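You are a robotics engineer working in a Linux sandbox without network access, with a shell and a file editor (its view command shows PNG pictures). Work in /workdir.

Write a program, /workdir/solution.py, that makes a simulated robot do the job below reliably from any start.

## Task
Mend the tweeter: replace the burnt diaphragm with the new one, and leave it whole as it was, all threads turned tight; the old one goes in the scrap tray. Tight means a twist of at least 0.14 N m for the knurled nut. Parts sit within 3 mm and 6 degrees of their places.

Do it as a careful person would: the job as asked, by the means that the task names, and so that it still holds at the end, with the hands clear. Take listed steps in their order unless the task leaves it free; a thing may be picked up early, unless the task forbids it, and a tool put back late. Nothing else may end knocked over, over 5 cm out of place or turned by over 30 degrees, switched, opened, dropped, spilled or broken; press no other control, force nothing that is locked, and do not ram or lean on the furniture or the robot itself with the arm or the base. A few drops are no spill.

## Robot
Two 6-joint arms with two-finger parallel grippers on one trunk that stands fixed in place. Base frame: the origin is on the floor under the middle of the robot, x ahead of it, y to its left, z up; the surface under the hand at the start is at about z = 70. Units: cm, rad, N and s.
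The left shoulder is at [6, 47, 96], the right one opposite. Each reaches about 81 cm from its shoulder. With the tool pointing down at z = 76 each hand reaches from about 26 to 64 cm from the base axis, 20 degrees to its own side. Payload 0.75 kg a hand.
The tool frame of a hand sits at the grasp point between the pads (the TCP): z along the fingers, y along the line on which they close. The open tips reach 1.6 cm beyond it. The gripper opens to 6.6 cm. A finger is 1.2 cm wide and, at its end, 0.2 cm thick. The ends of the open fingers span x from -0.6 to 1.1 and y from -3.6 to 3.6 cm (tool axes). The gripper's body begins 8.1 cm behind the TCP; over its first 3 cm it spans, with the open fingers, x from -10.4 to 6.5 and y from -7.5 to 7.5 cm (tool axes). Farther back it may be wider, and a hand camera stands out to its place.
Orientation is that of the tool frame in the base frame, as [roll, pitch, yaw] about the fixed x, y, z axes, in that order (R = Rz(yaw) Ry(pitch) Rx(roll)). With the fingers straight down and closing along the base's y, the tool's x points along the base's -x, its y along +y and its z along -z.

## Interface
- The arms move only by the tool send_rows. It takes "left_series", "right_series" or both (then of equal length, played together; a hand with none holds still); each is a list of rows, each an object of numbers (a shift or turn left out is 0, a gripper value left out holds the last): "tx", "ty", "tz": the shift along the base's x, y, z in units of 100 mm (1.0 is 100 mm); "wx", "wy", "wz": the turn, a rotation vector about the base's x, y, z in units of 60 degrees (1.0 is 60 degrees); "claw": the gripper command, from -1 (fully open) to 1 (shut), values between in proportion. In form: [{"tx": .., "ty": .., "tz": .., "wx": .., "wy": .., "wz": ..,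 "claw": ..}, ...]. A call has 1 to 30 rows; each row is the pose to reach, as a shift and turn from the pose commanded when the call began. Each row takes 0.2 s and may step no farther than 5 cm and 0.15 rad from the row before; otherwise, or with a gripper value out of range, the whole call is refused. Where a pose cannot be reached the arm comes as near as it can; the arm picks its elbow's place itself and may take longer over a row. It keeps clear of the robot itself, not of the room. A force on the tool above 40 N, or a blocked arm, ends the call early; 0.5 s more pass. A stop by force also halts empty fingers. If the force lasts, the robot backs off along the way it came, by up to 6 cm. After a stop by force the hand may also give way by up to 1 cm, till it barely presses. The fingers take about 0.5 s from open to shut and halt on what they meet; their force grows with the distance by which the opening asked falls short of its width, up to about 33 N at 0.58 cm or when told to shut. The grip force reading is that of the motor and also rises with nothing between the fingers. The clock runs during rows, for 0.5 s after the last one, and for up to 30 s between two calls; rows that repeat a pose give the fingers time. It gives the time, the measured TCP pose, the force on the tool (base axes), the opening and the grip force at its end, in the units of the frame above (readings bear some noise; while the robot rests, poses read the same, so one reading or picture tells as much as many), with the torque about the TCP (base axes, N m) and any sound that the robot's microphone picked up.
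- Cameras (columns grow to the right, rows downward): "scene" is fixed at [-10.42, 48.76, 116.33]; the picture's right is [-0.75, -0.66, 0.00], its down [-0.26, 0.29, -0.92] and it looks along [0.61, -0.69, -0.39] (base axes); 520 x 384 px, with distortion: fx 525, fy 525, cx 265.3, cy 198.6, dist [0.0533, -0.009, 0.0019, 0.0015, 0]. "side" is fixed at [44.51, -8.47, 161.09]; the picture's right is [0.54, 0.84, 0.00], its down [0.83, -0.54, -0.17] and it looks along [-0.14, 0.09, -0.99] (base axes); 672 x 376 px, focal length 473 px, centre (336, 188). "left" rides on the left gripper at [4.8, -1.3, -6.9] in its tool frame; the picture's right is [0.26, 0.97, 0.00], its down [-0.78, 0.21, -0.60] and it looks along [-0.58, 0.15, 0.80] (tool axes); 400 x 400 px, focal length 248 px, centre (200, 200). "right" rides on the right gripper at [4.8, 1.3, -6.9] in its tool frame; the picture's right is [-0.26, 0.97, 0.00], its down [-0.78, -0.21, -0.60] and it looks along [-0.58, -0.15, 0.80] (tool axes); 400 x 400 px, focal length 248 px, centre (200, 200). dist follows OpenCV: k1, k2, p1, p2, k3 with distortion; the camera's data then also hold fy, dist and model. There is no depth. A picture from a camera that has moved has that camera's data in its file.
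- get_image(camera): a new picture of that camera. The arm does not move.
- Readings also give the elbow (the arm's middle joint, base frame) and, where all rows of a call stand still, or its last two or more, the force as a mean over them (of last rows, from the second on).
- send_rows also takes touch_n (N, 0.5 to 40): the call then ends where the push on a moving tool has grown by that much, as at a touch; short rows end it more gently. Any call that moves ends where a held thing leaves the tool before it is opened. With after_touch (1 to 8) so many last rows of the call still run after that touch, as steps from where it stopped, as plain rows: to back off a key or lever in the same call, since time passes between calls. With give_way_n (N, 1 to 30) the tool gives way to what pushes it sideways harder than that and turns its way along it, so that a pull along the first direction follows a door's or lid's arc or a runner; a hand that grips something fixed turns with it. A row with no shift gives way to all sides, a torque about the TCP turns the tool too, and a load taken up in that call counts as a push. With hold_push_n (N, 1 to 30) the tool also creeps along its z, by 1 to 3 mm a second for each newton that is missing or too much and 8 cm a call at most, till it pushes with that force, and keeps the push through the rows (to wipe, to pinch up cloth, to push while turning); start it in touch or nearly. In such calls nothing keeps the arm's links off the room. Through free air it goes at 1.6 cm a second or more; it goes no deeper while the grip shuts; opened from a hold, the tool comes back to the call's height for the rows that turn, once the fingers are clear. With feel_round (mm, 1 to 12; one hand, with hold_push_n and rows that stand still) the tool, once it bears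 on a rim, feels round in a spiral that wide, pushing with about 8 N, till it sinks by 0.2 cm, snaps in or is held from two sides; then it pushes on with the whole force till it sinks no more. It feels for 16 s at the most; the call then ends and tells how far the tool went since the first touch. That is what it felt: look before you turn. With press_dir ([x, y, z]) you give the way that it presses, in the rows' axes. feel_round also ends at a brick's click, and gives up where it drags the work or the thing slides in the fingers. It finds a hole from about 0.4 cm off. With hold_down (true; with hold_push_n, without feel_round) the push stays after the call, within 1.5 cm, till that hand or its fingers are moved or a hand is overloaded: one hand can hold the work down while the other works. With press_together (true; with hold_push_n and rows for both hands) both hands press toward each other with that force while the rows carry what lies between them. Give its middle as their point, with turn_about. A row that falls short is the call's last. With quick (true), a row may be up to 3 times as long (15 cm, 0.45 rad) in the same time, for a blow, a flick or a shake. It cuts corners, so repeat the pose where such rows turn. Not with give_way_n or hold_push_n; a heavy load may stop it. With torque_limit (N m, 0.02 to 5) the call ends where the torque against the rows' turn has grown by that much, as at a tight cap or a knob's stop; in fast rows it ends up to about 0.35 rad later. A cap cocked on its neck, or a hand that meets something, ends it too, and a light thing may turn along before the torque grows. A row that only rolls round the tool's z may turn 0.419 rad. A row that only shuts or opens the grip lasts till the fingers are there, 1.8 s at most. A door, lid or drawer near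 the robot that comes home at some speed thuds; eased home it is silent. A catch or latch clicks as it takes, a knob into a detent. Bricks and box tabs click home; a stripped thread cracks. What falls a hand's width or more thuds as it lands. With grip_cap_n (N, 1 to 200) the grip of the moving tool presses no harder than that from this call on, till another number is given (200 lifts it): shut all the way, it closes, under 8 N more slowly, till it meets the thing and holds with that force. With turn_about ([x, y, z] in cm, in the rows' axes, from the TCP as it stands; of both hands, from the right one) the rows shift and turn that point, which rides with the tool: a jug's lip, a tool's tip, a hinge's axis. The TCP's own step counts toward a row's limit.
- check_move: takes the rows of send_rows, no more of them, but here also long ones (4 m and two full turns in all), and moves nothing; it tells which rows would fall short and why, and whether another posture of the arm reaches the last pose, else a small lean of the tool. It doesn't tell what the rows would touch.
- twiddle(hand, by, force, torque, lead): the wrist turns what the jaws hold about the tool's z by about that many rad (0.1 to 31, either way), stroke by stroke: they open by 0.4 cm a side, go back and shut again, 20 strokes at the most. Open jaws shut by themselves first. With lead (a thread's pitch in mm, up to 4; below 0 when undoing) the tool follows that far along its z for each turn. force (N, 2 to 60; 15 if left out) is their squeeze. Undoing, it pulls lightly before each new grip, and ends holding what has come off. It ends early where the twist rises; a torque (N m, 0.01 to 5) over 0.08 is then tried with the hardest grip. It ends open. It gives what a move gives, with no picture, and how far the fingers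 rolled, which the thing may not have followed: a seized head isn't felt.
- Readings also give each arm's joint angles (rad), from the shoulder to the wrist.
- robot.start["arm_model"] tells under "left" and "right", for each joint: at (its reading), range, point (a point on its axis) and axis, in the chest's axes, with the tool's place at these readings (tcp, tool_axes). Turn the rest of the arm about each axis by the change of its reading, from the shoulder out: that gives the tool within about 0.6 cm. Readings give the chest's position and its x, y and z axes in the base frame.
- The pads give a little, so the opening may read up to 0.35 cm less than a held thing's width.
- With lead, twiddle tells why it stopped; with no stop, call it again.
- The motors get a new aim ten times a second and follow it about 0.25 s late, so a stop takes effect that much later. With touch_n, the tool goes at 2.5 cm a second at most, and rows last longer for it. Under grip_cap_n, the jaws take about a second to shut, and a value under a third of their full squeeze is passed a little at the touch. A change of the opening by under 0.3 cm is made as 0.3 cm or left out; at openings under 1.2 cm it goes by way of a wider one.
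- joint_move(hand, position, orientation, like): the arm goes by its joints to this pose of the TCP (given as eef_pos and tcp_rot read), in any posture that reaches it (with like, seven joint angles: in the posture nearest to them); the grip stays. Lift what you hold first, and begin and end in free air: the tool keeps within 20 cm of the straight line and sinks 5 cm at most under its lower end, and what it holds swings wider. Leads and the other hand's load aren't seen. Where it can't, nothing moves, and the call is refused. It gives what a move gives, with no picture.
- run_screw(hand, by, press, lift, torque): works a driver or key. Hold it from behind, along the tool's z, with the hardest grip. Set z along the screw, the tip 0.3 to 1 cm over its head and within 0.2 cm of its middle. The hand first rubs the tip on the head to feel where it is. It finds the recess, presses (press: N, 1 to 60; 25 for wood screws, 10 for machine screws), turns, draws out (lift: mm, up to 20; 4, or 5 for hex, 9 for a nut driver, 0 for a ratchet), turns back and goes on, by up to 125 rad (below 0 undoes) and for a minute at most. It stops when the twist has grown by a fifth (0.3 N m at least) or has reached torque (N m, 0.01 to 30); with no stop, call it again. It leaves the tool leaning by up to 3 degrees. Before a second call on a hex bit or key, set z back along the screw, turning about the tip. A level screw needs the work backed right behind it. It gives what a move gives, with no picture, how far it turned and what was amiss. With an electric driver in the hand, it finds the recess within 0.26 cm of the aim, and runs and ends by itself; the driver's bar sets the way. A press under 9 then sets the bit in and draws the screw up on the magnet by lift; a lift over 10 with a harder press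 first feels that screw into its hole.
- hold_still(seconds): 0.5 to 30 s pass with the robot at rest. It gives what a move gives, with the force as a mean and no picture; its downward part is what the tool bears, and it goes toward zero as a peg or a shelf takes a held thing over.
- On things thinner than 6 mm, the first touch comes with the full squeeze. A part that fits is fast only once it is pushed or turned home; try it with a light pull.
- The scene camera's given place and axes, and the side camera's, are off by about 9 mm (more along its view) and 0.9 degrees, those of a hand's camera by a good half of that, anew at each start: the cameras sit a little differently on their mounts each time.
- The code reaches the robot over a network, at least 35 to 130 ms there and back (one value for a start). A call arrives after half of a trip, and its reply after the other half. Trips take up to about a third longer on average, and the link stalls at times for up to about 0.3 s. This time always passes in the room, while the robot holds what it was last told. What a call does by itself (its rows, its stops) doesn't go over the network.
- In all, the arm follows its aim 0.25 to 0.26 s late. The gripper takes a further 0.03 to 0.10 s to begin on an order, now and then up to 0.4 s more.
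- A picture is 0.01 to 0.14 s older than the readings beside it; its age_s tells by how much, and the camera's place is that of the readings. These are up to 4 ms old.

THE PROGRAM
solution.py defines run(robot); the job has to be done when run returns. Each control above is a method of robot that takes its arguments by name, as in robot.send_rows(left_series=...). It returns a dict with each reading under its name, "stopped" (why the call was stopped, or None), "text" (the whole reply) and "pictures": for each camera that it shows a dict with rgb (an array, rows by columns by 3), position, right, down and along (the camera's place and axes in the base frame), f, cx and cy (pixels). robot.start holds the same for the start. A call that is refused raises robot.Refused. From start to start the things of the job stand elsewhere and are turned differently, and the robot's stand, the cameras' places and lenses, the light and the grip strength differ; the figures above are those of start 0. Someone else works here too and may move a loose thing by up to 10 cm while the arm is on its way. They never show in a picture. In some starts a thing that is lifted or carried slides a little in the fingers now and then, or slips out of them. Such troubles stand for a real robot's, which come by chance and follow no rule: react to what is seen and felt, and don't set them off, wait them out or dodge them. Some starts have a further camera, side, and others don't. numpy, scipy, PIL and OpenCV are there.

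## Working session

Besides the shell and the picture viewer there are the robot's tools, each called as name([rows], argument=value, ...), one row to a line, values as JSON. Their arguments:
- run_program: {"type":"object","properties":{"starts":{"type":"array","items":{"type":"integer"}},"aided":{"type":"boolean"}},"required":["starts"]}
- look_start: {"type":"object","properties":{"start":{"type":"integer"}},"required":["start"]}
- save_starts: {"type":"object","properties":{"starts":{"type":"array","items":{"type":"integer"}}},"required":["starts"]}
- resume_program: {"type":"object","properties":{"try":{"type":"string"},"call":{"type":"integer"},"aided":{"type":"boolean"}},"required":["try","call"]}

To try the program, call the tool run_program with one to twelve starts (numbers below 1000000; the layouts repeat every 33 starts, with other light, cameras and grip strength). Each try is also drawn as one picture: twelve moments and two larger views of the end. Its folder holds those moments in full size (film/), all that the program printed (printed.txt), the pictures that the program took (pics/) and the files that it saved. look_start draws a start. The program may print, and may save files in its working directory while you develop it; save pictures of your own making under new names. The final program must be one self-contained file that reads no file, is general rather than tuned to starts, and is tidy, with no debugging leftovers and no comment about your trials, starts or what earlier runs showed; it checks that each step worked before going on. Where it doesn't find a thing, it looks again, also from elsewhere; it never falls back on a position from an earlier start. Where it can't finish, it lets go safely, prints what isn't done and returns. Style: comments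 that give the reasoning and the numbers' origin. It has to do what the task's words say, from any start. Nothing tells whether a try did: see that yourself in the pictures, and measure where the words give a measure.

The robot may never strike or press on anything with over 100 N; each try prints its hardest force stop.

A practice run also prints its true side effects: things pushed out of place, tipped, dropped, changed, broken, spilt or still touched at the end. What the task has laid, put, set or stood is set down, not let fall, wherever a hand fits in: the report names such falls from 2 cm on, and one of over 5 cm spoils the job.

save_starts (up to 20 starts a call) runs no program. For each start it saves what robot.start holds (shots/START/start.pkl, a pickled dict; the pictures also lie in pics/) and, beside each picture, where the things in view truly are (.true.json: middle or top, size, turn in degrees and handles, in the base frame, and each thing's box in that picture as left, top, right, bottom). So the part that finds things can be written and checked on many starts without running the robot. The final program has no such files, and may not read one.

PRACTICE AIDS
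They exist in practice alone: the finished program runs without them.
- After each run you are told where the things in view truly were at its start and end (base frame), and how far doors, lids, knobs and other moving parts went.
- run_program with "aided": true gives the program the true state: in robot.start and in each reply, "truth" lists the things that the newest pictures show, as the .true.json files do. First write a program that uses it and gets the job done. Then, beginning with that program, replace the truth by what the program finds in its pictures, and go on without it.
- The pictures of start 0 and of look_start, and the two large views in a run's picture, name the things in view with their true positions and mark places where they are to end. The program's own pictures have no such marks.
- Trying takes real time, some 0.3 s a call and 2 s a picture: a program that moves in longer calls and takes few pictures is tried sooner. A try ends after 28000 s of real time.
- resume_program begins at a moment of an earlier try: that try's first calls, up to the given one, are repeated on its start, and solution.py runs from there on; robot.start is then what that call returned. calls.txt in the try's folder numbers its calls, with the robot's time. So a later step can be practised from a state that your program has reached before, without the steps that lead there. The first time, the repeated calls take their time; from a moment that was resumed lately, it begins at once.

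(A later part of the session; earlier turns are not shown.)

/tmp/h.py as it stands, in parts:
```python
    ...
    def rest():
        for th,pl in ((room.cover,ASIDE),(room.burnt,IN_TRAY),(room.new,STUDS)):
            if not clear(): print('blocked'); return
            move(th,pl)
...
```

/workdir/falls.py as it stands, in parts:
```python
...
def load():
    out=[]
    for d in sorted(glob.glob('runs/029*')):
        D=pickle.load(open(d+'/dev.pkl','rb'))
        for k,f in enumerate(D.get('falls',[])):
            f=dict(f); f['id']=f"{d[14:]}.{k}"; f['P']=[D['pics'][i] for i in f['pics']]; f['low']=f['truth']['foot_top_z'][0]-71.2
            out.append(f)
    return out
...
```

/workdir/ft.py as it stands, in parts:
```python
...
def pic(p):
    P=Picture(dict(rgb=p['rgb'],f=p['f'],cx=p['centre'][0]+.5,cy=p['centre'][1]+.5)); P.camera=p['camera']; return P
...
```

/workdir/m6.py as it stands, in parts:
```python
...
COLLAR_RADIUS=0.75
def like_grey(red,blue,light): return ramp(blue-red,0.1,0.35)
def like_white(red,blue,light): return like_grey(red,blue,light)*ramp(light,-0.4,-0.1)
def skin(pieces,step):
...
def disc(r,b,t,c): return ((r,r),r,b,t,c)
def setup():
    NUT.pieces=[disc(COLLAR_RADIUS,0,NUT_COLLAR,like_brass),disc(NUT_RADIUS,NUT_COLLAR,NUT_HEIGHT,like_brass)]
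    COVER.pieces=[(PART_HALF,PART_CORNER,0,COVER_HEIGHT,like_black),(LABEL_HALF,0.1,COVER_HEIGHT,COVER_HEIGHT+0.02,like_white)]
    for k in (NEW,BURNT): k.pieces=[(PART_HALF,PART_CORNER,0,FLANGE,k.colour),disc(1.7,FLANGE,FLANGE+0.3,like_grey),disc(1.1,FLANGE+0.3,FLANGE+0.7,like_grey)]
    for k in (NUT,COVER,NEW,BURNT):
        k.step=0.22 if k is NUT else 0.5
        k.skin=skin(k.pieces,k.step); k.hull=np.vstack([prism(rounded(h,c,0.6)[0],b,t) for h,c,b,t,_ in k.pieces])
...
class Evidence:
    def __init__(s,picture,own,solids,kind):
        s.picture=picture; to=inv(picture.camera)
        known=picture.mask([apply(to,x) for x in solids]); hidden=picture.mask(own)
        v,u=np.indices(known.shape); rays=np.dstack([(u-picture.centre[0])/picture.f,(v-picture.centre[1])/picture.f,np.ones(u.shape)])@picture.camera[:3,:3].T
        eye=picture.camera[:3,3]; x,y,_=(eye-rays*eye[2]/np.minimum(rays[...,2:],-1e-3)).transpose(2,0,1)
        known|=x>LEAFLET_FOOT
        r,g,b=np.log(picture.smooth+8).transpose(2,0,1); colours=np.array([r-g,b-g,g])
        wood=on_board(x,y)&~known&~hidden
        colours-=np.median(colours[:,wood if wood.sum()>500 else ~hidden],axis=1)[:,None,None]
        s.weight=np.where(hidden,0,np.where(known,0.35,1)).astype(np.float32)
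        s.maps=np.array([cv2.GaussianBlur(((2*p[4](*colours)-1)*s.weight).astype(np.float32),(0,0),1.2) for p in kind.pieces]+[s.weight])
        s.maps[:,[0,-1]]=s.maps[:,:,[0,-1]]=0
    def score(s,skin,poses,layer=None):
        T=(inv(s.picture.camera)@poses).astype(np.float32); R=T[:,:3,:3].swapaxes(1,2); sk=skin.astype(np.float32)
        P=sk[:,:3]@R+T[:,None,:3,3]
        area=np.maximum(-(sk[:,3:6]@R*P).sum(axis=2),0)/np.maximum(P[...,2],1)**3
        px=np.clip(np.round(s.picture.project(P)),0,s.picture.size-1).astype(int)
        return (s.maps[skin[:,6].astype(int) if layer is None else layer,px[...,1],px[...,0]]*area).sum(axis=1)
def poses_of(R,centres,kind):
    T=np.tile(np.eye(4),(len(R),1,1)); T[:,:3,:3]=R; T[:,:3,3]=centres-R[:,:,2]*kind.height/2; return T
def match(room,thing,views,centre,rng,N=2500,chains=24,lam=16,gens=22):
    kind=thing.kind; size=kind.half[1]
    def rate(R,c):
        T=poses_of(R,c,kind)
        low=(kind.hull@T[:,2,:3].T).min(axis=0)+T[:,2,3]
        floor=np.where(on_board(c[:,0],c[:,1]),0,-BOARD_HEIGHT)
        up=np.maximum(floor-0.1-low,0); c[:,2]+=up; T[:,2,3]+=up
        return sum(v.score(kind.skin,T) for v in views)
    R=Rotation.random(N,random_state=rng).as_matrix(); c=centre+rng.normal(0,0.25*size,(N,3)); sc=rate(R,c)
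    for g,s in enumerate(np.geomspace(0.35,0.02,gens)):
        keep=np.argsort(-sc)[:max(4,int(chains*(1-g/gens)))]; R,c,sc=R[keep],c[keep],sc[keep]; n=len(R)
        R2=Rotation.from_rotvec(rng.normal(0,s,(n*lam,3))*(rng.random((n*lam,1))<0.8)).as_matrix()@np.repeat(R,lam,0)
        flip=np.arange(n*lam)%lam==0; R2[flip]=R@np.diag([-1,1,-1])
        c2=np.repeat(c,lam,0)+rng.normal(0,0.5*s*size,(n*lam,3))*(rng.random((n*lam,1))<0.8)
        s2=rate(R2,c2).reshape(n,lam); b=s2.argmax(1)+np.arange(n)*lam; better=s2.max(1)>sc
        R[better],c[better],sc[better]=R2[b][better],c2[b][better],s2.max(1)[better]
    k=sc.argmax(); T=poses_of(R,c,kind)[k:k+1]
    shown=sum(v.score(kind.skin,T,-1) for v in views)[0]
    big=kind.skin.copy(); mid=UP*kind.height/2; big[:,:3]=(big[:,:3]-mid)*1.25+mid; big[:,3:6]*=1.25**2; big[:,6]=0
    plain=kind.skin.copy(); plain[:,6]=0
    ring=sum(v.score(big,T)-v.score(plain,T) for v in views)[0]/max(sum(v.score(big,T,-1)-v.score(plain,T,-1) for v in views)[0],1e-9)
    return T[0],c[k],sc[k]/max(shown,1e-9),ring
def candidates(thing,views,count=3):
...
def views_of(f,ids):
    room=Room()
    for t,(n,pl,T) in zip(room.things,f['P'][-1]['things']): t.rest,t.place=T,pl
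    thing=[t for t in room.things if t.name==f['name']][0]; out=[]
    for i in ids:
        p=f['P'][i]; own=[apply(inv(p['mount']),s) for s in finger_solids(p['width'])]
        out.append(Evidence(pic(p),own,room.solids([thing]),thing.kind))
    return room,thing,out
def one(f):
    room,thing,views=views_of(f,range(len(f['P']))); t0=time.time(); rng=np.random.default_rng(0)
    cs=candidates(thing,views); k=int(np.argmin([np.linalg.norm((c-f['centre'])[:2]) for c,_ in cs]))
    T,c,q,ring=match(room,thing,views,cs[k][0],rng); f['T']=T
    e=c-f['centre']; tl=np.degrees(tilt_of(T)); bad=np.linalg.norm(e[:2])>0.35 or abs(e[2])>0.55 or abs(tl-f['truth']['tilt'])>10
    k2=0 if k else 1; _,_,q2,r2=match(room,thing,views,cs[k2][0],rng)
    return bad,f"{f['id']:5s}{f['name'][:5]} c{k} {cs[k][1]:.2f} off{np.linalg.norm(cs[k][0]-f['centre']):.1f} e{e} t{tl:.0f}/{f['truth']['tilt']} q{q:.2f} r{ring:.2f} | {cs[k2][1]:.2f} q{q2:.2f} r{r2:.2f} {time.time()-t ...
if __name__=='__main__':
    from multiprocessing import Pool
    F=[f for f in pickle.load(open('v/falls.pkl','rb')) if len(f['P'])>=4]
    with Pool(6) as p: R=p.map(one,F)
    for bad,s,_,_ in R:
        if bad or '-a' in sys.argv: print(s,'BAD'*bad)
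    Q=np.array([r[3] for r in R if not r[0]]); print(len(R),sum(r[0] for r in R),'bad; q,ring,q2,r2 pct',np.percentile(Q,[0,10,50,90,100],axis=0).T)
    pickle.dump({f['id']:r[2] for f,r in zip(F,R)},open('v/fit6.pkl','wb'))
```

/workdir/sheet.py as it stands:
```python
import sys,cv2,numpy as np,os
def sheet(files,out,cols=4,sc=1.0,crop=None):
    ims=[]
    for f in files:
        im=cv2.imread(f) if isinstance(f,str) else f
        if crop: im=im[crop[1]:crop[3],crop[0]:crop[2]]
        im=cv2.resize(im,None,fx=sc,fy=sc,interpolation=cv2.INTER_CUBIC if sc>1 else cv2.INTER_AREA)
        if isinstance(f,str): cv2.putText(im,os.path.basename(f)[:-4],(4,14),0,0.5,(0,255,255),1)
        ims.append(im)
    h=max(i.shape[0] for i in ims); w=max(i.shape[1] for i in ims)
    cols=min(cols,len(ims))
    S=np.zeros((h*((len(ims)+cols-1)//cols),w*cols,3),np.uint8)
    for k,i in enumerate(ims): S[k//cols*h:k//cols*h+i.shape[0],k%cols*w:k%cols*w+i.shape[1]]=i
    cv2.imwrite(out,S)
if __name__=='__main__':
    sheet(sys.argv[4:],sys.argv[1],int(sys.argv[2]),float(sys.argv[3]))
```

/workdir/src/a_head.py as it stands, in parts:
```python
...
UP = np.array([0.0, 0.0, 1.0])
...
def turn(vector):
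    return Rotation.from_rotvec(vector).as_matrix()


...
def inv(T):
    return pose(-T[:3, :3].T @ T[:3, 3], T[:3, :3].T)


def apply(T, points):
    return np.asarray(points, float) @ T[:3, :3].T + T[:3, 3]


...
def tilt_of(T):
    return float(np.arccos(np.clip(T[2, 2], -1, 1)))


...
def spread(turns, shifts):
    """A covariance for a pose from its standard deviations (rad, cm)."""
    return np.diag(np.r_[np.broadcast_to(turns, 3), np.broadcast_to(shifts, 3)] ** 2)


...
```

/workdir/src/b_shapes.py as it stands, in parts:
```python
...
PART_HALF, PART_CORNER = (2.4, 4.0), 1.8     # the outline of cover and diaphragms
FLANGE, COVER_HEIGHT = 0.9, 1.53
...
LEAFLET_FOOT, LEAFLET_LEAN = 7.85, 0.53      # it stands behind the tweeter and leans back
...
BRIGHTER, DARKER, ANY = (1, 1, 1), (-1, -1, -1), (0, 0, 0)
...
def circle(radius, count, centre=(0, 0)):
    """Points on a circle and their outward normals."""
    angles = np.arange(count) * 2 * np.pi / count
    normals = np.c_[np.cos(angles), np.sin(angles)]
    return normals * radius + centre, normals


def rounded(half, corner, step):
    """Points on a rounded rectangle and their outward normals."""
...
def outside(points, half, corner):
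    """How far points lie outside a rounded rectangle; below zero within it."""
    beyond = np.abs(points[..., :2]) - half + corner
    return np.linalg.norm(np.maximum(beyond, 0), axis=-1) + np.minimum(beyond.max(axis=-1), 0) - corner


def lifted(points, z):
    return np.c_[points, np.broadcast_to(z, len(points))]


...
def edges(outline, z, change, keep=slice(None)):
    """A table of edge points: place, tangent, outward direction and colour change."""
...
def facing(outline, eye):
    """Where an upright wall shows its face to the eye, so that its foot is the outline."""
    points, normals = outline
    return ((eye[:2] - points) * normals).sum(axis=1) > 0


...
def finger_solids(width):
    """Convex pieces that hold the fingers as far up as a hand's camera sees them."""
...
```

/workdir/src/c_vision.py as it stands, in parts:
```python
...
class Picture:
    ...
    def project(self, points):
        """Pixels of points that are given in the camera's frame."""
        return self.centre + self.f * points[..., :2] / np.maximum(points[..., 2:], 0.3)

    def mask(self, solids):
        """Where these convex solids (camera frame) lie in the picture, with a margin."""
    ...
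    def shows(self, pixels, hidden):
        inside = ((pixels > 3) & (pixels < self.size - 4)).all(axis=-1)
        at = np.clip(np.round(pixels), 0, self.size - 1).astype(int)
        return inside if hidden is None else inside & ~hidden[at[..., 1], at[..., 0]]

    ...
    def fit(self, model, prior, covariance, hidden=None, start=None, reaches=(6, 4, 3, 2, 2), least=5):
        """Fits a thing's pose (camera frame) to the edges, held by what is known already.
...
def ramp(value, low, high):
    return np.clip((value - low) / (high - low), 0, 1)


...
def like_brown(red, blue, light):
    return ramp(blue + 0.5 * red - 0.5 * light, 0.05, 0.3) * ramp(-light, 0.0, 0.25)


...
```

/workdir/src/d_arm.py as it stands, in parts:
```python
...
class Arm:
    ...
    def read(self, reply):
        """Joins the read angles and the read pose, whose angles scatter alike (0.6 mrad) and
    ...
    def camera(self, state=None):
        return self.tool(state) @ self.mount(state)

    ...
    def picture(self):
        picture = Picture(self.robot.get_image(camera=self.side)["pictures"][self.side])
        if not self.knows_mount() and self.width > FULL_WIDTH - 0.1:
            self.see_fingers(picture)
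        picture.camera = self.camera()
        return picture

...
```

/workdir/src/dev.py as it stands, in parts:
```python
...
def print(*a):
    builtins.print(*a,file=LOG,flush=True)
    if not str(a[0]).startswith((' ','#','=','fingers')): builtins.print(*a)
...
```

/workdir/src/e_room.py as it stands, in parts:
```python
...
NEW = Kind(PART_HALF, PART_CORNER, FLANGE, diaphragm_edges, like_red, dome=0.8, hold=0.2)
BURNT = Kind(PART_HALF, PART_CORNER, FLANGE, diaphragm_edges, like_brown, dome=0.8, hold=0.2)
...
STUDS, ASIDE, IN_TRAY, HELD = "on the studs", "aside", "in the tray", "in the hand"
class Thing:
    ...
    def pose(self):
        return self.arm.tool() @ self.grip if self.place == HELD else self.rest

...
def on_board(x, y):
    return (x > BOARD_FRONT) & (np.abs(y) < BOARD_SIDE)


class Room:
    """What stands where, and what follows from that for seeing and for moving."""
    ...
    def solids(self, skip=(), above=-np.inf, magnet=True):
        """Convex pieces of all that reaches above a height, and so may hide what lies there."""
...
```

```bash
cd /workdir; sed -i "s/'BAD'\*bad/'BAD'*int(bad)/; s/Pool(6)/Pool(2)/" m6.py; export OMP_NUM_THREADS=1 OPENBLAS_NUM_THREADS=1; time python3 m6.py
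```

```text
11.0 right c0 0.39 off0.2 e[-0.2   0.08  0.5 ] t124/0 q0.70 r-0.92 | 0.34 q0.94 r0.87 1s BAD
11.2 left  c1 0.34 off3.2 e[-1.47 -1.54  3.61] t137/0 q0.99 r0.89 | 0.41 q1.00 r0.86 2s BAD
11.3 left  c1 0.31 off6.2 e[2.47 2.84 5.05] t130/0 q0.91 r0.48 | 0.32 q0.95 r0.30 1s BAD
11.4 left  c2 0.30 off3.2 e[-2.6   1.98  3.43] t137/180 q0.99 r0.89 | 0.35 q0.99 r0.91 1s BAD
11.6 burnt c0 0.41 off4.1 e[-0.6  -0.11  1.32] t159/0 q0.91 r-0.33 | 0.27 q0.93 r-0.82 2s BAD
13.0 right c0 0.40 off0.7 e[-0.19  0.16  0.19] t164/180 q0.74 r-0.77 | 0.30 q0.85 r0.41 1s BAD
13.1 left  c1 0.38 off0.2 e[ 0.03 -0.12  0.43] t142/0 q0.70 r-1.03 | 0.43 q0.98 r0.71 1s BAD
13.2 left  c1 0.40 off0.2 e[-0.19 -0.07  0.5 ] t117/0 q0.76 r-0.88 | 0.42 q1.00 r0.95 1s BAD
13.4 burnt c0 0.41 off1.3 e[-0.05 -0.07 -0.05] t175/0 q0.91 r-0.98 | 0.22 q0.69 r-0.31 1s BAD
15.1 left  c0 0.37 off1.9 e[1.4  0.63 3.12] t127/90 q0.99 r0.83 | 0.35 q0.94 r0.86 1s BAD
15.3 burnt c1 0.28 off0.9 e[-0.3   0.09  0.71] t165/169 q0.97 r-0.43 | 0.28 q0.66 r-0.41 2s BAD
15.4 new d c1 0.17 off2.5 e[-0.37  0.02  0.38] t12/0 q0.48 r-0.94 | 0.21 q0.44 r-0.93 1s BAD
16.0 right c0 0.36 off0.1 e[ 0.13 -0.03  0.39] t146/0 q0.63 r-0.86 | 0.28 q0.82 r0.26 1s BAD
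16.1 right c0 0.36 off0.8 e[ 0.12 -0.01  0.45] t143/0 q0.67 r-0.83 | 0.24 q0.85 r0.61 1s BAD
16.2 right c0 0.37 off0.1 e[0.08 0.12 0.51] t140/0 q0.69 r-0.88 | 0.24 q0.91 r0.79 1s BAD
16.5 burnt c0 0.41 off1.3 e[-0.15 -0.06 -0.01] t172/0 q0.91 r-0.94 | 0.21 q0.64 r-0.30 1s BAD
16.6 new d c0 0.22 off4.4 e[ 0.05  0.4  -0.14] t63/63 q0.33 r-0.56 | 0.02 q0.60 r-0.70 1s BAD
18.0 right c0 0.41 off0.7 e[-0.03  0.12  0.5 ] t128/180 q0.78 r-0.75 | 0.24 q0.92 r0.64 1s BAD
18.1 left  c1 0.32 off0.5 e[-0.11 -0.06  0.49] t138/180 q0.86 r-0.42 | 0.36 q0.99 r0.82 1s BAD
2.0  right c2 0.36 off0.8 e[-0.19 -0.02  0.49] t124/0 q0.75 r-0.92 | 0.37 q0.73 r-0.82 1s BAD
2.2  left  c1 0.40 off0.4 e[-0.2   0.17  0.09] t129/52 q0.78 r-0.84 | 0.40 q1.00 r0.90 1s BAD
2.4  burnt c0 0.39 off2.7 e[ 0.08 -0.2  -0.41] t157/21 q0.89 r-0.87 | 0.19 q0.60 r-0.34 1s BAD
2.5  new d c0 0.17 off2.6 e[-0.2  -0.01  0.44] t20/0 q0.52 r-0.90 | 0.17 q0.53 r-0.90 1s BAD
2.6  new d c0 0.18 off2.5 e[-0.16  0.06  0.31] t14/0 q0.53 r-0.98 | 0.17 q0.55 r-1.00 2s BAD
24.0 right c0 0.39 off0.7 e[ 0.09 -0.01  0.42] t155/0 q0.73 r-0.92 | 0.18 q0.84 r0.48 1s BAD
24.1 right c0 0.38 off0.8 e[ 0.15 -0.07  0.4 ] t157/0 q0.69 r-0.89 | 0.18 q-0.22 r-1.00 1s BAD
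24.2 right c0 0.37 off0.4 e[ 0.13 -0.13  0.45] t160/0 q0.66 r-0.94 | 0.18 q-0.22 r-0.96 1s BAD
24.3 left  c0 0.40 off0.8 e[-0.05  0.09  0.5 ] t120/0 q0.77 r-0.87 | 0.39 q0.96 r0.78 1s BAD
24.4 left  c0 0.37 off0.9 e[ 0.02 -0.04  0.53] t134/0 q0.76 r-0.84 | 0.37 q0.91 r0.68 1s BAD
24.6 burnt c0 0.33 off2.9 e[-0.18 -0.   -0.36] t170/0 q0.93 r-0.77 | 0.19 q0.68 r-0.25 1s BAD
24.7 new d c1 0.16 off2.9 e[-0.25  0.25 -0.2 ] t4/13 q0.57 r-0.90 | 0.22 q0.57 r-0.94 1s BAD
3.0  right c0 0.46 off0.8 e[ 0.1  -0.08  0.13] t133/0 q0.82 r-0.66 | 0.43 q1.00 r0.87 1s BAD
3.3  burnt c0 0.34 off2.7 e[-2.45 -0.25 -1.01] t164/63 q0.79 r-0.10 | 0.25 q0.67 r-0.27 1s BAD
3.4  new d c0 0.17 off2.5 e[-0.18  0.07  0.31] t16/0 q0.54 r-0.94 | 0.17 q0.56 r-0.98 1s BAD
3.5  new d c0 0.16 off3.0 e[-0.18  0.2   0.25] t18/6 q0.55 r-0.89 | 0.16 q0.57 r-0.91 1s BAD
4.0  right c0 0.39 off0.2 e[-0.07  0.1   0.5 ] t124/0 q0.73 r-0.85 | 0.23 q0.85 r0.55 1s BAD
4.1  right c0 0.39 off0.8 e[-0.1   0.13  0.52] t124/0 q0.74 r-0.91 | 0.22 q0.88 r0.79 1s BAD
4.2  right c0 0.38 off0.8 e[-0.08  0.14  0.5 ] t125/0 q0.73 r-0.94 | 0.23 q0.90 r0.72 1s BAD
5.0  right c1 0.22 off0.7 e[-0.36 -0.08  0.32] t92/180 q0.16 r-0.66 | 0.23 q0.87 r0.30 1s BAD
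6.0  right c1 0.39 off0.7 e[-0.11 -0.03  0.23] t160/180 q0.65 r-0.84 | 0.43 q1.00 r0.80 1s BAD
6.1  left  c1 0.41 off6.2 e[ 2.95  5.1  -0.08] t179/180 q0.77 r-0.96 | 0.43 q1.00 r0.97 1s BAD
6.3  burnt c0 0.32 off1.9 e[-2.46 -1.75  2.21] t172/0 q0.67 r-0.12 | 0.17 q0.67 r-0.06 2s BAD
7.0  right c0 0.36 off0.8 e[0.17 0.01 0.43] t142/0 q0.64 r-0.85 | 0.22 q0.98 r0.98 1s BAD
7.4  burnt c0 0.41 off3.3 e[-0.75  0.17  1.46] t148/25 q0.89 r-0.32 | 0.19 q0.74 r-0.27 1s BAD
65 44 bad; q,ring,q2,r2 pct [[ 0.41  0.53  0.74  0.92  0.95]
 [-1.21 -1.14 -0.97 -0.74 -0.57]
 [-0.49  0.2   0.54  0.97  1.  ]
 [-1.22 -1.06 -0.68  0.89  0.97]]
real	0m52.610s
user	1m28.578s
sys	0m6.324s
```

```bash
cd /workdir; cat > m6v.py <<'E'
from m6 import *
from sheet import sheet
F={f['id']:f for f in pickle.load(open('v/falls.pkl','rb'))}; fit=pickle.load(open('v/fit6.pkl','rb'))
ims=[]
for i in sys.argv[1:]:
    i,k=(i.split(':')+['1'])[:2]; k=int(k)
    f=F[i]; room,thing,views=views_of(f,[k]); v=views[0]; P=v.picture
    c=apply(inv(P.camera),f['centre']); u,w=P.project(c); r=(thing.kind.half[1]+1.3)*P.f/c[2]; s=80/r
    A=np.array([[s,0,80-s*u],[0,s,80-s*w]]); W=lambda im: cv2.warpAffine(im,A,(160,160),flags=cv2.INTER_LINEAR)
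    im=W(P.rgb[:,:,::-1]); cv2.putText(im,f"{i} t{f['truth']['tilt']}",(2,12),0,.45,(255,255,255),1); ims.append(im)
    m=np.dstack([v.maps[-2],v.maps[0],v.maps[0]]); im=W((127+127*m).astype(np.uint8))
    for x in P.project(apply(inv(P.camera)@fit[i],thing.kind.hull)): cv2.circle(im,tuple(int(a) for a in A@np.r_[x,1]),1,(0,0,255),-1)
    ims.append(im)
sheet(ims,'v/a.png',10)
E
python3 m6v.py 11.0 16.0:2 5.0 18.0 2.2 11.6 13.4 7.4 3.3 6.3 2.5 3.4:2 16.6 24.7 15.4 11.5 4.4 3.2 16.4 15.3
```

```text
(no output)
```

View /workdir/v/a.png

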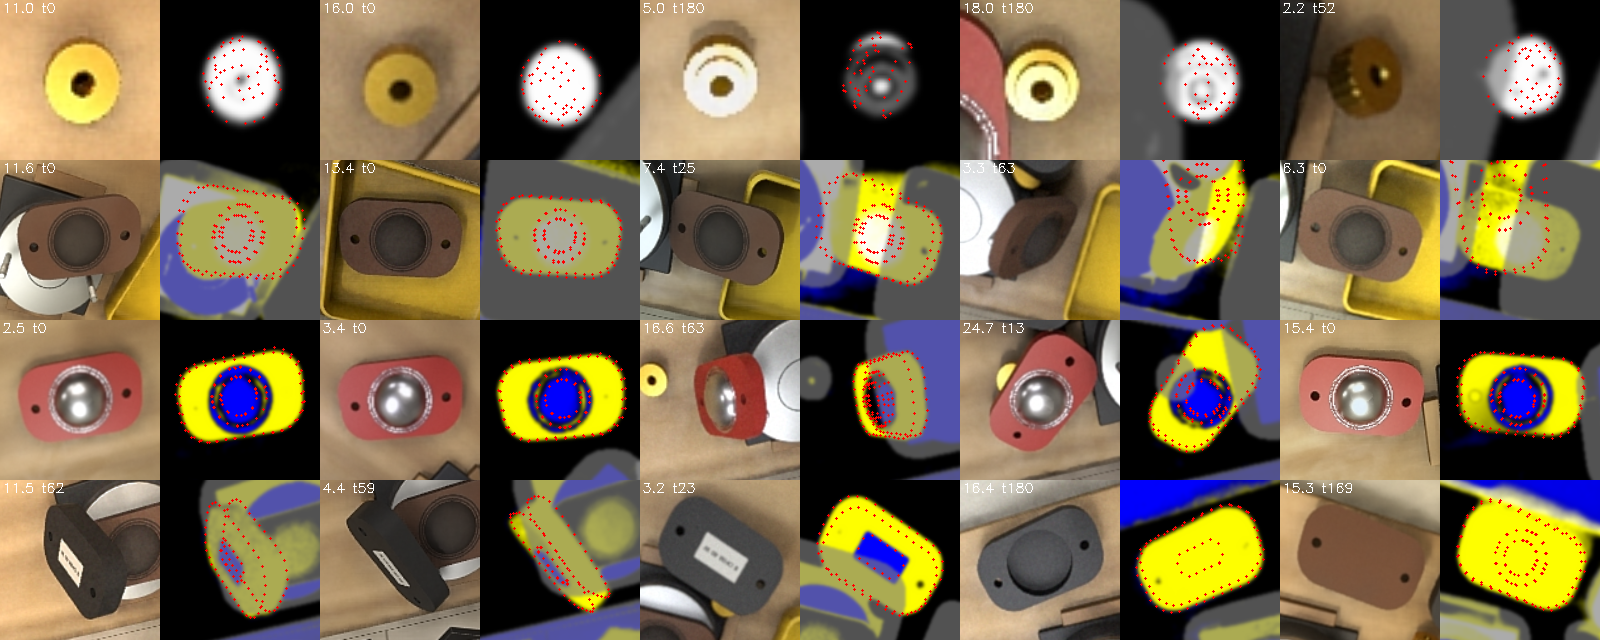

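```bash
cd /workdir; cat > cs.py <<'E'
from m6 import *
S={}
rng=np.random.default_rng(0)
for d in sorted(glob.glob('runs/029*')+glob.glob('runs/027*')):
    D=pickle.load(open(d+'/dev.pkl','rb'))
    for p in D['pics'][8:(None if '027' in d else 15)]:
        P=pic(p); to=inv(P.camera)
        if P.camera[2,3]<14 or any(pl==HELD for _,pl,_ in p['things']): continue
        room=Room()
        for t,(n,pl,T) in zip(room.things,p['things']): t.rest,t.place=T,pl
        if room.tray.rest is None or room.new.rest is None: continue
        own=[apply(inv(p['mount']),s) for s in finger_solids(p['width'])]; hid=P.mask(own)
        known=P.mask([apply(to,x) for x in room.solids()])
        v,u=np.indices(known.shape); rays=np.dstack([(u-P.centre[0])/P.f,(v-P.centre[1])/P.f,np.ones(u.shape)])@P.camera[:3,:3].T
        eye=P.camera[:3,3]; x,y,_=(eye-rays*eye[2]/np.minimum(rays[...,2:],-1e-3)).transpose(2,0,1)
        r,g,b=np.log(P.smooth+8).transpose(2,0,1); C=np.dstack([r-g,b-g,g]); wood=on_board(x,y)&~known&~hid&(x<LEAFLET_FOOT)
        if wood.sum()<3000: continue
        C-=np.median(C[wood],axis=0)
        def add(n,a):
            if len(a): S.setdefault(n,[]).append(a[rng.integers(0,len(a),40)])
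        add('wood',C[wood]); add('table',C[~on_board(x,y)&(x>-18)&(np.abs(y)<28)&(x<5)&~known&~hid])
        add('shade',C[wood&(C[...,2]<-0.25)]) if (wood&(C[...,2]<-0.25)).sum()>300 else 0
        def at(n,pts,skip,above):
            m=hid|P.mask([apply(to,s) for s in room.solids(skip,above)]); px=P.project(apply(to,pts)); ok=P.shows(px,m)
            if ok.sum()>4: px=np.round(px[ok]).astype(int); add(n,C[px[:,1],px[:,0]])
        ring=lambda r,z: lifted(circle(r,24)[0],z)
        for t in (room.new,room.burnt):
            if t is room.burnt and room.cover.place==STUDS and t.place==STUDS: continue
            if t is room.new and t.place==STUDS and room.cover.place==STUDS: continue
            T=t.rest; n=t.name[:3]; sk=[t,room.tray]
            at(n+' flange',apply(T,lifted(rounded((2.1,3.6),1.6,.4)[0],FLANGE)),sk,T[2,3]+1)
            at(n+' ring',apply(T,ring(1.75,FLANGE)),sk,T[2,3]+1); at(n+' dome',apply(T,np.r_[ring(1.2,1.2),ring(.5,1.6)]),sk,T[2,3]+1.7)
            o=rounded(PART_HALF,PART_CORNER,.4); e=apply(inv(T),eye); fac=((e[:2]-o[0])*o[1]).sum(1)>0.3*e[2]
            at(n+' wall',apply(T,lifted(o[0][fac],0.45)),sk,T[2,3]+1)
        T=room.cover.rest; at('cover',apply(T,lifted(rounded((1.8,3.6),1.6,.4)[0],COVER_HEIGHT)),[room.cover],T[2,3]+1.6); at('label',apply(T,lifted(rounded((.55,1.2),.1,.3)[0],COVER_HEIGHT)),[room.cover],T[2,3]+1.6)
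        for t in room.nuts: at('nut',apply(t.rest,ring(.7,1.4)),[t],t.rest[2,3]+1.5)
        at('plate',np.array([[a*c,b*d,.59] for a in(1,-1) for b in(1,-1) for c,d in((4,4),(3.6,4.1),(4.1,3.6))]),[],1.2)
        at('cleat',np.array([[a*5.05,c,.9] for a in(1,-1) for c in(-2,-1,0,1,2)]+[[c,a*5.05,.9] for a in(1,-1) for c in(-2,-1,0,1,2)]),[],1.2)
        at('tray',apply(room.tray.rest,ring(3,0.4)),[room.tray],0.5) if room.burnt.place==STUDS else 0
S={k:np.vstack(v) for k,v in S.items()}; pickle.dump(S,open('v/cols.pkl','wb'))
for k,a in S.items(): print(f'{k:11s}{len(a):6d}',*[f"{n}{np.percentile(x,[3,50,97])}" for n,x in (('r',a[:,0]),('b',a[:,1]),('l',a[:,2]))])
import matplotlib; matplotlib.use('Agg'); import matplotlib.pyplot as plt
fig,ax=plt.subplots(1,3,figsize=(18,6.5))
for k,(n,a) in enumerate(S.items()):
    a=a[rng.integers(0,len(a),500)]
    for x,(i,j) in zip(ax,((0,1),(2,1),(2,0))): x.plot(a[:,i],a[:,j],'.',ms=2.5,color=plt.cm.tab20(k),label=n); x.set_xlabel('rbl'[i]); x.set_ylabel('rbl'[j]); x.grid(True)
ax[0].legend(markerscale=5); plt.tight_layout(); plt.savefig('v/a.png',dpi=85)
E
python3 cs.py
```

```text
Traceback (most recent call last):
  File "/workdir/cs.py", line 36, in <module>
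    for t in room.nuts: at('nut',apply(t.rest,ring(.7,1.4)),[t],t.rest[2,3]+1.5)
                                 ~~~~~^^^^^^^^^^^^^^^^^^^^^
  File "<string>", line 53, in apply
TypeError: 'NoneType' object is not subscriptable
```

```bash
cd /workdir; sed -i 's/if room.tray.rest is None or room.new.rest is None: continue/if any(t.rest is None for t in room.things): continue/' cs.py; python3 cs.py
```

```text
wood        12320 r[-0.05 -0.    0.05] b[-0.08  0.    0.12] l[-0.39 -0.    0.24]
table        6440 r[-0.17 -0.14 -0.  ] b[-0.13  0.19  0.25] l[-1.23  0.06  0.38]
shade       11760 r[-0.04  0.02  0.07] b[-0.11 -0.02  0.11] l[-0.74 -0.31 -0.25]
cover       10280 r[-0.19 -0.16 -0.11] b[0.22 0.28 0.33] l[-1.54 -0.94 -0.34]
label        9560 r[-0.19 -0.16 -0.13] b[0.18 0.24 0.29] l[-0.68  0.12  0.56]
nut         14600 r[-0.23  0.07  0.12] b[-0.96 -0.75  0.29] l[-1.02 -0.45  0.68]
plate        8880 r[-0.19 -0.16 -0.13] b[0.24 0.28 0.32] l[-1.26 -0.77 -0.44]
cleat       11560 r[-0.03  0.03  0.09] b[-0.09 -0.    0.11] l[-0.6  -0.17  0.11]
tray         2680 r[-0.06  0.01  0.04] b[-1.22 -1.11 -0.58] l[0.13 0.26 0.41]
new flange   1480 r[0.   0.66 0.84] b[-0.02  0.2   0.27] l[-1.   -0.57  0.09]
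new ring     1360 r[-0.12  0.08  0.39] b[0.03 0.26 0.33] l[-0.91 -0.26  0.32]
new dome     1320 r[-0.19 -0.12  0.  ] b[0.   0.23 0.32] l[-0.64 -0.16  0.54]
new wall      840 r[0.01 0.57 0.76] b[-0.32 -0.11  0.  ] l[-1.71 -1.35  0.08]
bur flange   5240 r[0.01 0.1  0.15] b[-0.56  0.1   0.15] l[-1.12 -0.51 -0.08]
bur wall     1920 r[-0.03  0.1   0.27] b[-1.02 -0.3   0.05] l[-1.43 -1.08  0.28]
bur ring     3200 r[-0.08  0.01  0.11] b[0.09 0.18 0.23] l[-1.4  -0.77 -0.5 ]
bur dome     3000 r[-0.1  -0.08 -0.02] b[0.16 0.21 0.26] l[-1.39 -0.78 -0.59]Traceback (most recent call last):
  File "/workdir/cs.py", line 42, in <module>
    import matplotlib; matplotlib.use('Agg'); import matplotlib.pyplot as plt
    ^^^^^^^^^^^^^^^^^
ModuleNotFoundError: No module named 'matplotlib'
```

```bash
cd /workdir; python3 - <<'E'
s=open('m6.py').read()
s=s.replace("return ramp(blue-red,0.1,0.35)\ndef like_white","return ramp(blue-red,0.05,0.2)\ndef like_brown(red,blue,light): return ramp(red+0.4*np.maximum(blue,0)-0.12*light,0.1,0.17)*ramp(-red,-0.45,-0.3)\ndef like_white")
s=s.replace("for k in (NEW,BURNT): k.pieces=[(PART_HALF,PART_CORNER,0,FLANGE,k.colour),disc(1.7,FLANGE,FLANGE+0.3,like_grey),disc(1.1,FLANGE+0.3,FLANGE+0.7,like_grey)]",
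"BURNT.colour=like_brown\n    for k in (NEW,BURNT): k.pieces=[(PART_HALF,PART_CORNER,0,FLANGE,k.colour),disc(1.9,FLANGE,FLANGE+0.05,like_grey),disc(1.25,FLANGE+0.05,FLANGE+0.6,like_grey)]")
s=s.replace("s.picture=picture; to","s.hidden=picture.mask(own); s.picture=picture; to")
a=s.index("    k=sc.argmax(); T=poses_of"); b=s.index("    shown=sum(")
s=s[:a]+'''    T=poses_of(R,c,kind)[np.argsort(-sc)]; mid=pose(UP*kind.height/2); over=mid@pose(R=np.diag([-1.,1,-1]))@inv(mid)
    level=pose(apply(T[0],mid[:3,3]),turn(UP*np.arctan2(-T[0][0,1],T[0][1,1])))@inv(mid)
    starts=[x for t in list(T[:3])+[level] for x in (t,t@over)]
    fits=[refine(kind,views,t) for t in starts]; T=np.array([f[0] for f in fits])
    sc=sum(v.score(kind.skin,T) for v in views); tot=sc/sc.max()+np.array([f[1] for f in fits])*EW
    k=tot.argmax(); dbg=' '.join(f"{np.degrees(tilt_of(t)):.0f}:{a/sc.max():.2f},{f[1]:.2f}" for t,a,f in zip(T,sc,fits)); T=T[k:k+1]; c=[apply(T[0],mid[:3,3])]*9; share=fits[k][1]
'''+s[b:]
s=s.replace("return T[0],c[k],sc[k]/max(shown,1e-9),ring","return T[0],c[k],sc[k]/max(shown,1e-9),ring,share,dbg")
s=s.replace("def match(",'''EW=1.0
def stack_edges(kind,eye):
    rows=[]
    for half,corner,bottom,top,_ in kind.pieces[:2]:
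        outline=rounded(half,corner,0.7*kind.step); front=facing(outline,eye)
        rows.append(edges(outline,top,ANY,front|(eye[2]>top)))
        if top-bottom>0.1: rows.append(edges(outline,bottom,ANY,front|(eye[2]<bottom)))
    table=np.vstack(rows)
    for half,corner,bottom,top,_ in kind.pieces:
        for z in (bottom,top):
            share=(z-table[:,2:3])/(eye[2]-table[:,2:3])
            table=table[(share[:,0]<1e-6)|(outside(table[:,:3]+share*(eye-table[:,:3]),half,corner)>-0.05)]
    return table
def refine(kind,views,T):
    model=lambda eye: stack_edges(kind,eye)
    for reaches,sd in (((5,3,2),(0.1,0.25)),((3,2,2),(0.06,0.15))):
        cov=spread(*sd); met=n=0
        for v in views:
            to=inv(v.picture.camera); fit=v.picture.fit(model,to@T,cov+spread(0.005,0.07),v.hidden,None,reaches)
            T,cov=v.picture.camera@fit.pose,fit.covariance; met+=fit.share*fit.count; n+=fit.count
    return T,met/max(n,1)
def match(''')
s=s.replace("T,c,q,ring=match","T,c,q,ring,share,dbg=match").replace("_,_,q2,r2=match(room,thing,views,cs[k2][0],rng)","_,c2,q2,r2,s2,_=match(room,thing,views,cs[k2][0],rng)\n    if np.linalg.norm(c2-f['centre'])<2: q2,r2,s2=0,0,0")
s=s.replace('''q{q:.2f} r{ring:.2f} | {cs[k2][1]:.2f} q{q2:.2f} r{r2:.2f} {time.time()-t0:.0f}s",T,(q,ring,q2,r2)''','''q{q:.2f} r{ring:.2f} s{share:.2f} "+dbg*('-d' in sys.argv),T,(q,ring,share,q2,r2,s2,time.time()-t0)''')
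s=s.replace("if len(f['P'])>=4]","if len(f['P'])>=4 and f['id'] not in('11.2','11.3','11.4')]")
open('m6.py','w').write(s)
E
export OMP_NUM_THREADS=1 OPENBLAS_NUM_THREADS=1; time python3 m6.py -d
```

```text
11.0 right c0 0.39 off0.2 e[ 0.2   0.05 -0.63] t12/0 q0.72 r-0.66 s0.80 110:0.95,0.49 63:0.89,0.52 110:0.97,0.51 62:0.92,0.52 110:0.98,0.50 63:0.92,0.51 12:0.94,0.80 162:1.00,0.42 BAD
13.1 left  c1 0.38 off0.2 e[ 0.18 -0.11 -0.57] t1/0 q0.67 r-0.74 s0.88 128:0.89,0.47 49:0.81,0.51 119:1.00,0.45 58:0.91,0.41 126:0.94,0.47 52:0.94,0.44 1:0.84,0.88 178:0.90,0.46 BAD
13.2 left  c1 0.40 off0.2 e[ 0.21  0.1  -0.76] t13/0 q0.78 r-0.63 s0.81 114:0.85,0.45 60:0.66,0.47 132:0.82,0.44 57:0.88,0.52 115:0.89,0.45 61:0.76,0.43 13:0.87,0.81 153:1.00,0.46 BAD
15.1 left  c0 0.37 off1.9 e[1.13 0.68 3.04] t12/90 q0.92 r0.63 s0.31 123:1.00,0.22 62:0.96,0.19 170:0.95,0.27 12:0.96,0.31 117:0.97,0.25 62:0.92,0.20 17:0.86,0.32 167:0.95,0.25 BAD
15.5 new d c0 0.19 off2.8 e[-0.08  0.12 -0.78] t6/13 q0.71 r-1.02 s0.71 6:1.00,0.70 170:0.47,0.85 6:1.00,0.68 170:0.47,0.84 6:1.00,0.71 170:0.47,0.84 5:1.00,0.70 171:0.47,0.85 BAD
16.1 right c0 0.36 off0.8 e[ 0.32  0.02 -0.59] t17/0 q0.62 r-0.64 s0.78 142:0.93,0.52 32:0.89,0.53 108:0.93,0.46 66:0.81,0.44 110:0.95,0.43 68:0.87,0.43 17:0.94,0.78 164:1.00,0.49 BAD
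16.2 right c0 0.37 off0.1 e[ 0.32  0.11 -0.51] t19/0 q0.64 r-0.68 s0.78 140:0.92,0.44 36:1.00,0.41 160:0.65,0.46 31:0.85,0.50 161:0.71,0.39 35:0.84,0.48 19:0.94,0.78 160:0.84,0.39 BAD
16.3 left  c1 0.40 off0.7 e[ 0.32 -0.22 -1.06] t172/180 q0.70 r-0.32 s0.82 172:1.00,0.80 15:0.91,0.87 172:1.00,0.80 15:0.91,0.89 172:1.00,0.82 14:0.90,0.89 14:0.91,0.85 172:1.00,0.80 BAD
16.6 new d c0 0.22 off4.4 e[ 0.06  0.38 -0.1 ] t63/63 q0.43 r-0.73 s0.78 63:1.00,0.77 117:0.55,0.89 63:1.00,0.78 117:0.54,0.89 63:1.00,0.77 117:0.54,0.89 12:-1.76,0.21 167:-2.13,0.26 BAD
18.0 right c0 0.41 off0.7 e[ 0.1  -0.1  -0.87] t2/180 q0.79 r-0.67 s0.91 143:0.93,0.52 53:0.90,0.66 149:1.00,0.57 53:0.90,0.61 153:1.00,0.57 12:0.80,0.89 2:0.88,0.91 179:0.97,0.81 BAD
2.0  right c2 0.36 off0.8 e[ 0.13  0.09 -0.83] t10/0 q0.75 r-0.63 s0.75 110:0.85,0.46 65:0.78,0.44 110:0.88,0.42 64:0.79,0.44 109:0.86,0.43 65:0.80,0.43 10:0.84,0.75 149:1.00,0.46 BAD
2.2  left  c1 0.40 off0.4 e[-0.11  0.2  -0.04] t11/52 q0.70 r-0.87 s0.81 127:1.00,0.59 50:0.87,0.73 126:1.00,0.60 50:0.86,0.74 130:1.00,0.59 50:0.87,0.73 11:0.82,0.81 169:0.93,0.55 BAD
24.0 right c0 0.39 off0.7 e[ 0.2  -0.09 -0.59] t13/0 q0.76 r-0.65 s0.93 153:0.91,0.46 36:0.97,0.50 157:0.96,0.44 37:1.00,0.48 154:0.90,0.43 36:0.97,0.50 13:0.96,0.93 170:0.84,0.47 BAD
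24.1 right c0 0.38 off0.8 e[ 0.24 -0.05 -0.52] t13/0 q0.69 r-0.71 s0.74 158:0.70,0.40 35:0.98,0.48 156:0.65,0.39 34:0.99,0.47 140:1.00,0.45 34:0.98,0.48 13:0.99,0.74 172:0.99,0.36 BAD
24.2 right c0 0.37 off0.4 e[ 0.38 -0.25 -0.7 ] t16/0 q0.68 r-0.60 s0.94 162:0.85,0.40 32:0.88,0.54 140:0.94,0.50 34:0.85,0.52 140:0.92,0.49 35:0.89,0.50 16:0.90,0.94 165:1.00,0.54 BAD
24.3 left  c0 0.40 off0.8 e[ 0.29  0.13 -0.88] t14/0 q0.76 r-0.57 s0.71 107:0.92,0.43 65:0.83,0.40 108:0.94,0.42 66:0.88,0.41 117:1.00,0.37 58:0.70,0.43 14:0.92,0.71 170:0.89,0.48 BAD
24.4 left  c0 0.37 off0.9 e[ 0.36  0.18 -1.07] t13/0 q0.74 r-0.42 s0.76 129:1.00,0.35 63:0.86,0.49 127:0.97,0.37 63:0.86,0.48 110:0.92,0.47 62:0.86,0.48 13:0.82,0.76 168:0.88,0.48 BAD
24.6 burnt c0 0.23 off1.2 e[ 0.05  0.01 -0.39] t180/0 q0.53 r-0.75 s0.87 6:1.00,0.61 180:0.74,0.86 6:1.00,0.60 180:0.75,0.86 6:1.00,0.60 180:0.75,0.87 6:1.00,0.61 180:0.75,0.86 BAD
3.0  right c0 0.46 off0.8 e[ 0.4  -0.19 -0.68] t14/0 q0.78 r-0.32 s0.90 138:0.84,0.33 63:0.79,0.46 128:0.61,0.33 64:1.00,0.46 144:0.84,0.33 64:0.71,0.37 14:0.90,0.90 166:0.91,0.48 BAD
4.0  right c0 0.39 off0.2 e[ 0.54  0.27 -1.1 ] t17/0 q0.61 r-0.29 s0.80 111:0.98,0.46 61:0.96,0.47 110:0.99,0.47 60:0.97,0.46 114:1.00,0.45 56:1.00,0.47 17:0.76,0.80 165:0.90,0.49 BAD
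4.1  right c0 0.39 off0.8 e[ 0.67  0.2  -1.07] t14/0 q0.56 r-0.30 s0.85 111:1.00,0.48 63:0.79,0.53 111:0.81,0.54 63:0.87,0.55 113:0.97,0.49 63:0.81,0.52 14:0.70,0.85 164:0.87,0.37 BAD
4.2  right c0 0.38 off0.8 e[ 0.44  0.15 -0.71] t12/0 q0.65 r-0.46 s0.75 111:0.87,0.44 62:0.78,0.46 111:0.85,0.44 62:0.81,0.44 112:0.96,0.42 60:0.84,0.44 12:0.78,0.75 157:1.00,0.38 BAD
5.0  right c1 0.22 off0.7 e[-0.31 -0.22  0.27] t103/180 q0.14 r-0.75 s0.58 102:0.96,0.54 85:0.66,0.54 105:0.61,0.52 68:-0.93,0.52 103:1.00,0.58 86:0.54,0.47 1:0.28,0.94 179:0.25,0.84 BAD
6.0  right c1 0.39 off0.7 e[-0.01 -0.09 -0.83] t4/180 q0.64 r-0.87 s0.91 173:0.80,0.52 13:0.95,0.80 172:1.00,0.53 11:0.78,0.83 172:0.67,0.49 12:0.95,0.80 4:0.94,0.91 173:0.69,0.49 BAD
6.1  left  c1 0.41 off6.2 e[ 3.06  5.1  -0.41] t178/180 q0.76 r-0.84 s0.83 179:1.00,0.82 3:0.91,0.86 179:1.00,0.81 4:0.91,0.82 179:1.00,0.79 4:0.91,0.83 3:0.91,0.86 178:0.99,0.83 BAD
6.5  new d c0 0.18 off2.8 e[-0.05 -0.07 -0.68] t13/9 q0.75 r-1.02 s0.67 14:1.00,0.66 172:0.27,0.97 12:1.00,0.67 172:0.27,0.98 13:1.00,0.67 172:0.27,0.98 13:1.00,0.67 172:0.27,0.98 BAD
7.0  right c0 0.36 off0.8 e[ 0.28 -0.14 -0.56] t13/0 q0.61 r-0.66 s0.86 137:1.00,0.47 36:0.99,0.46 138:0.73,0.49 36:0.77,0.49 137:0.96,0.49 36:0.91,0.47 13:0.92,0.86 170:0.91,0.35 BAD
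62 27 bad; q,ring,q2,r2 pct [[ 0.39  0.59  0.78  0.92  0.96]
 [-1.23 -1.13 -0.98 -0.69 -0.47]
 [ 0.59  0.68  0.82  0.96  0.98]
 [-0.61  0.    0.    0.81  0.99]
 [-0.79 -0.54  0.    0.45  0.97]
 [ 0.    0.    0.    0.5   0.67]
 [ 3.03  3.29  3.87  4.11  4.27]]
real	1m59.182s
user	3m33.744s
sys	0m9.202s
```

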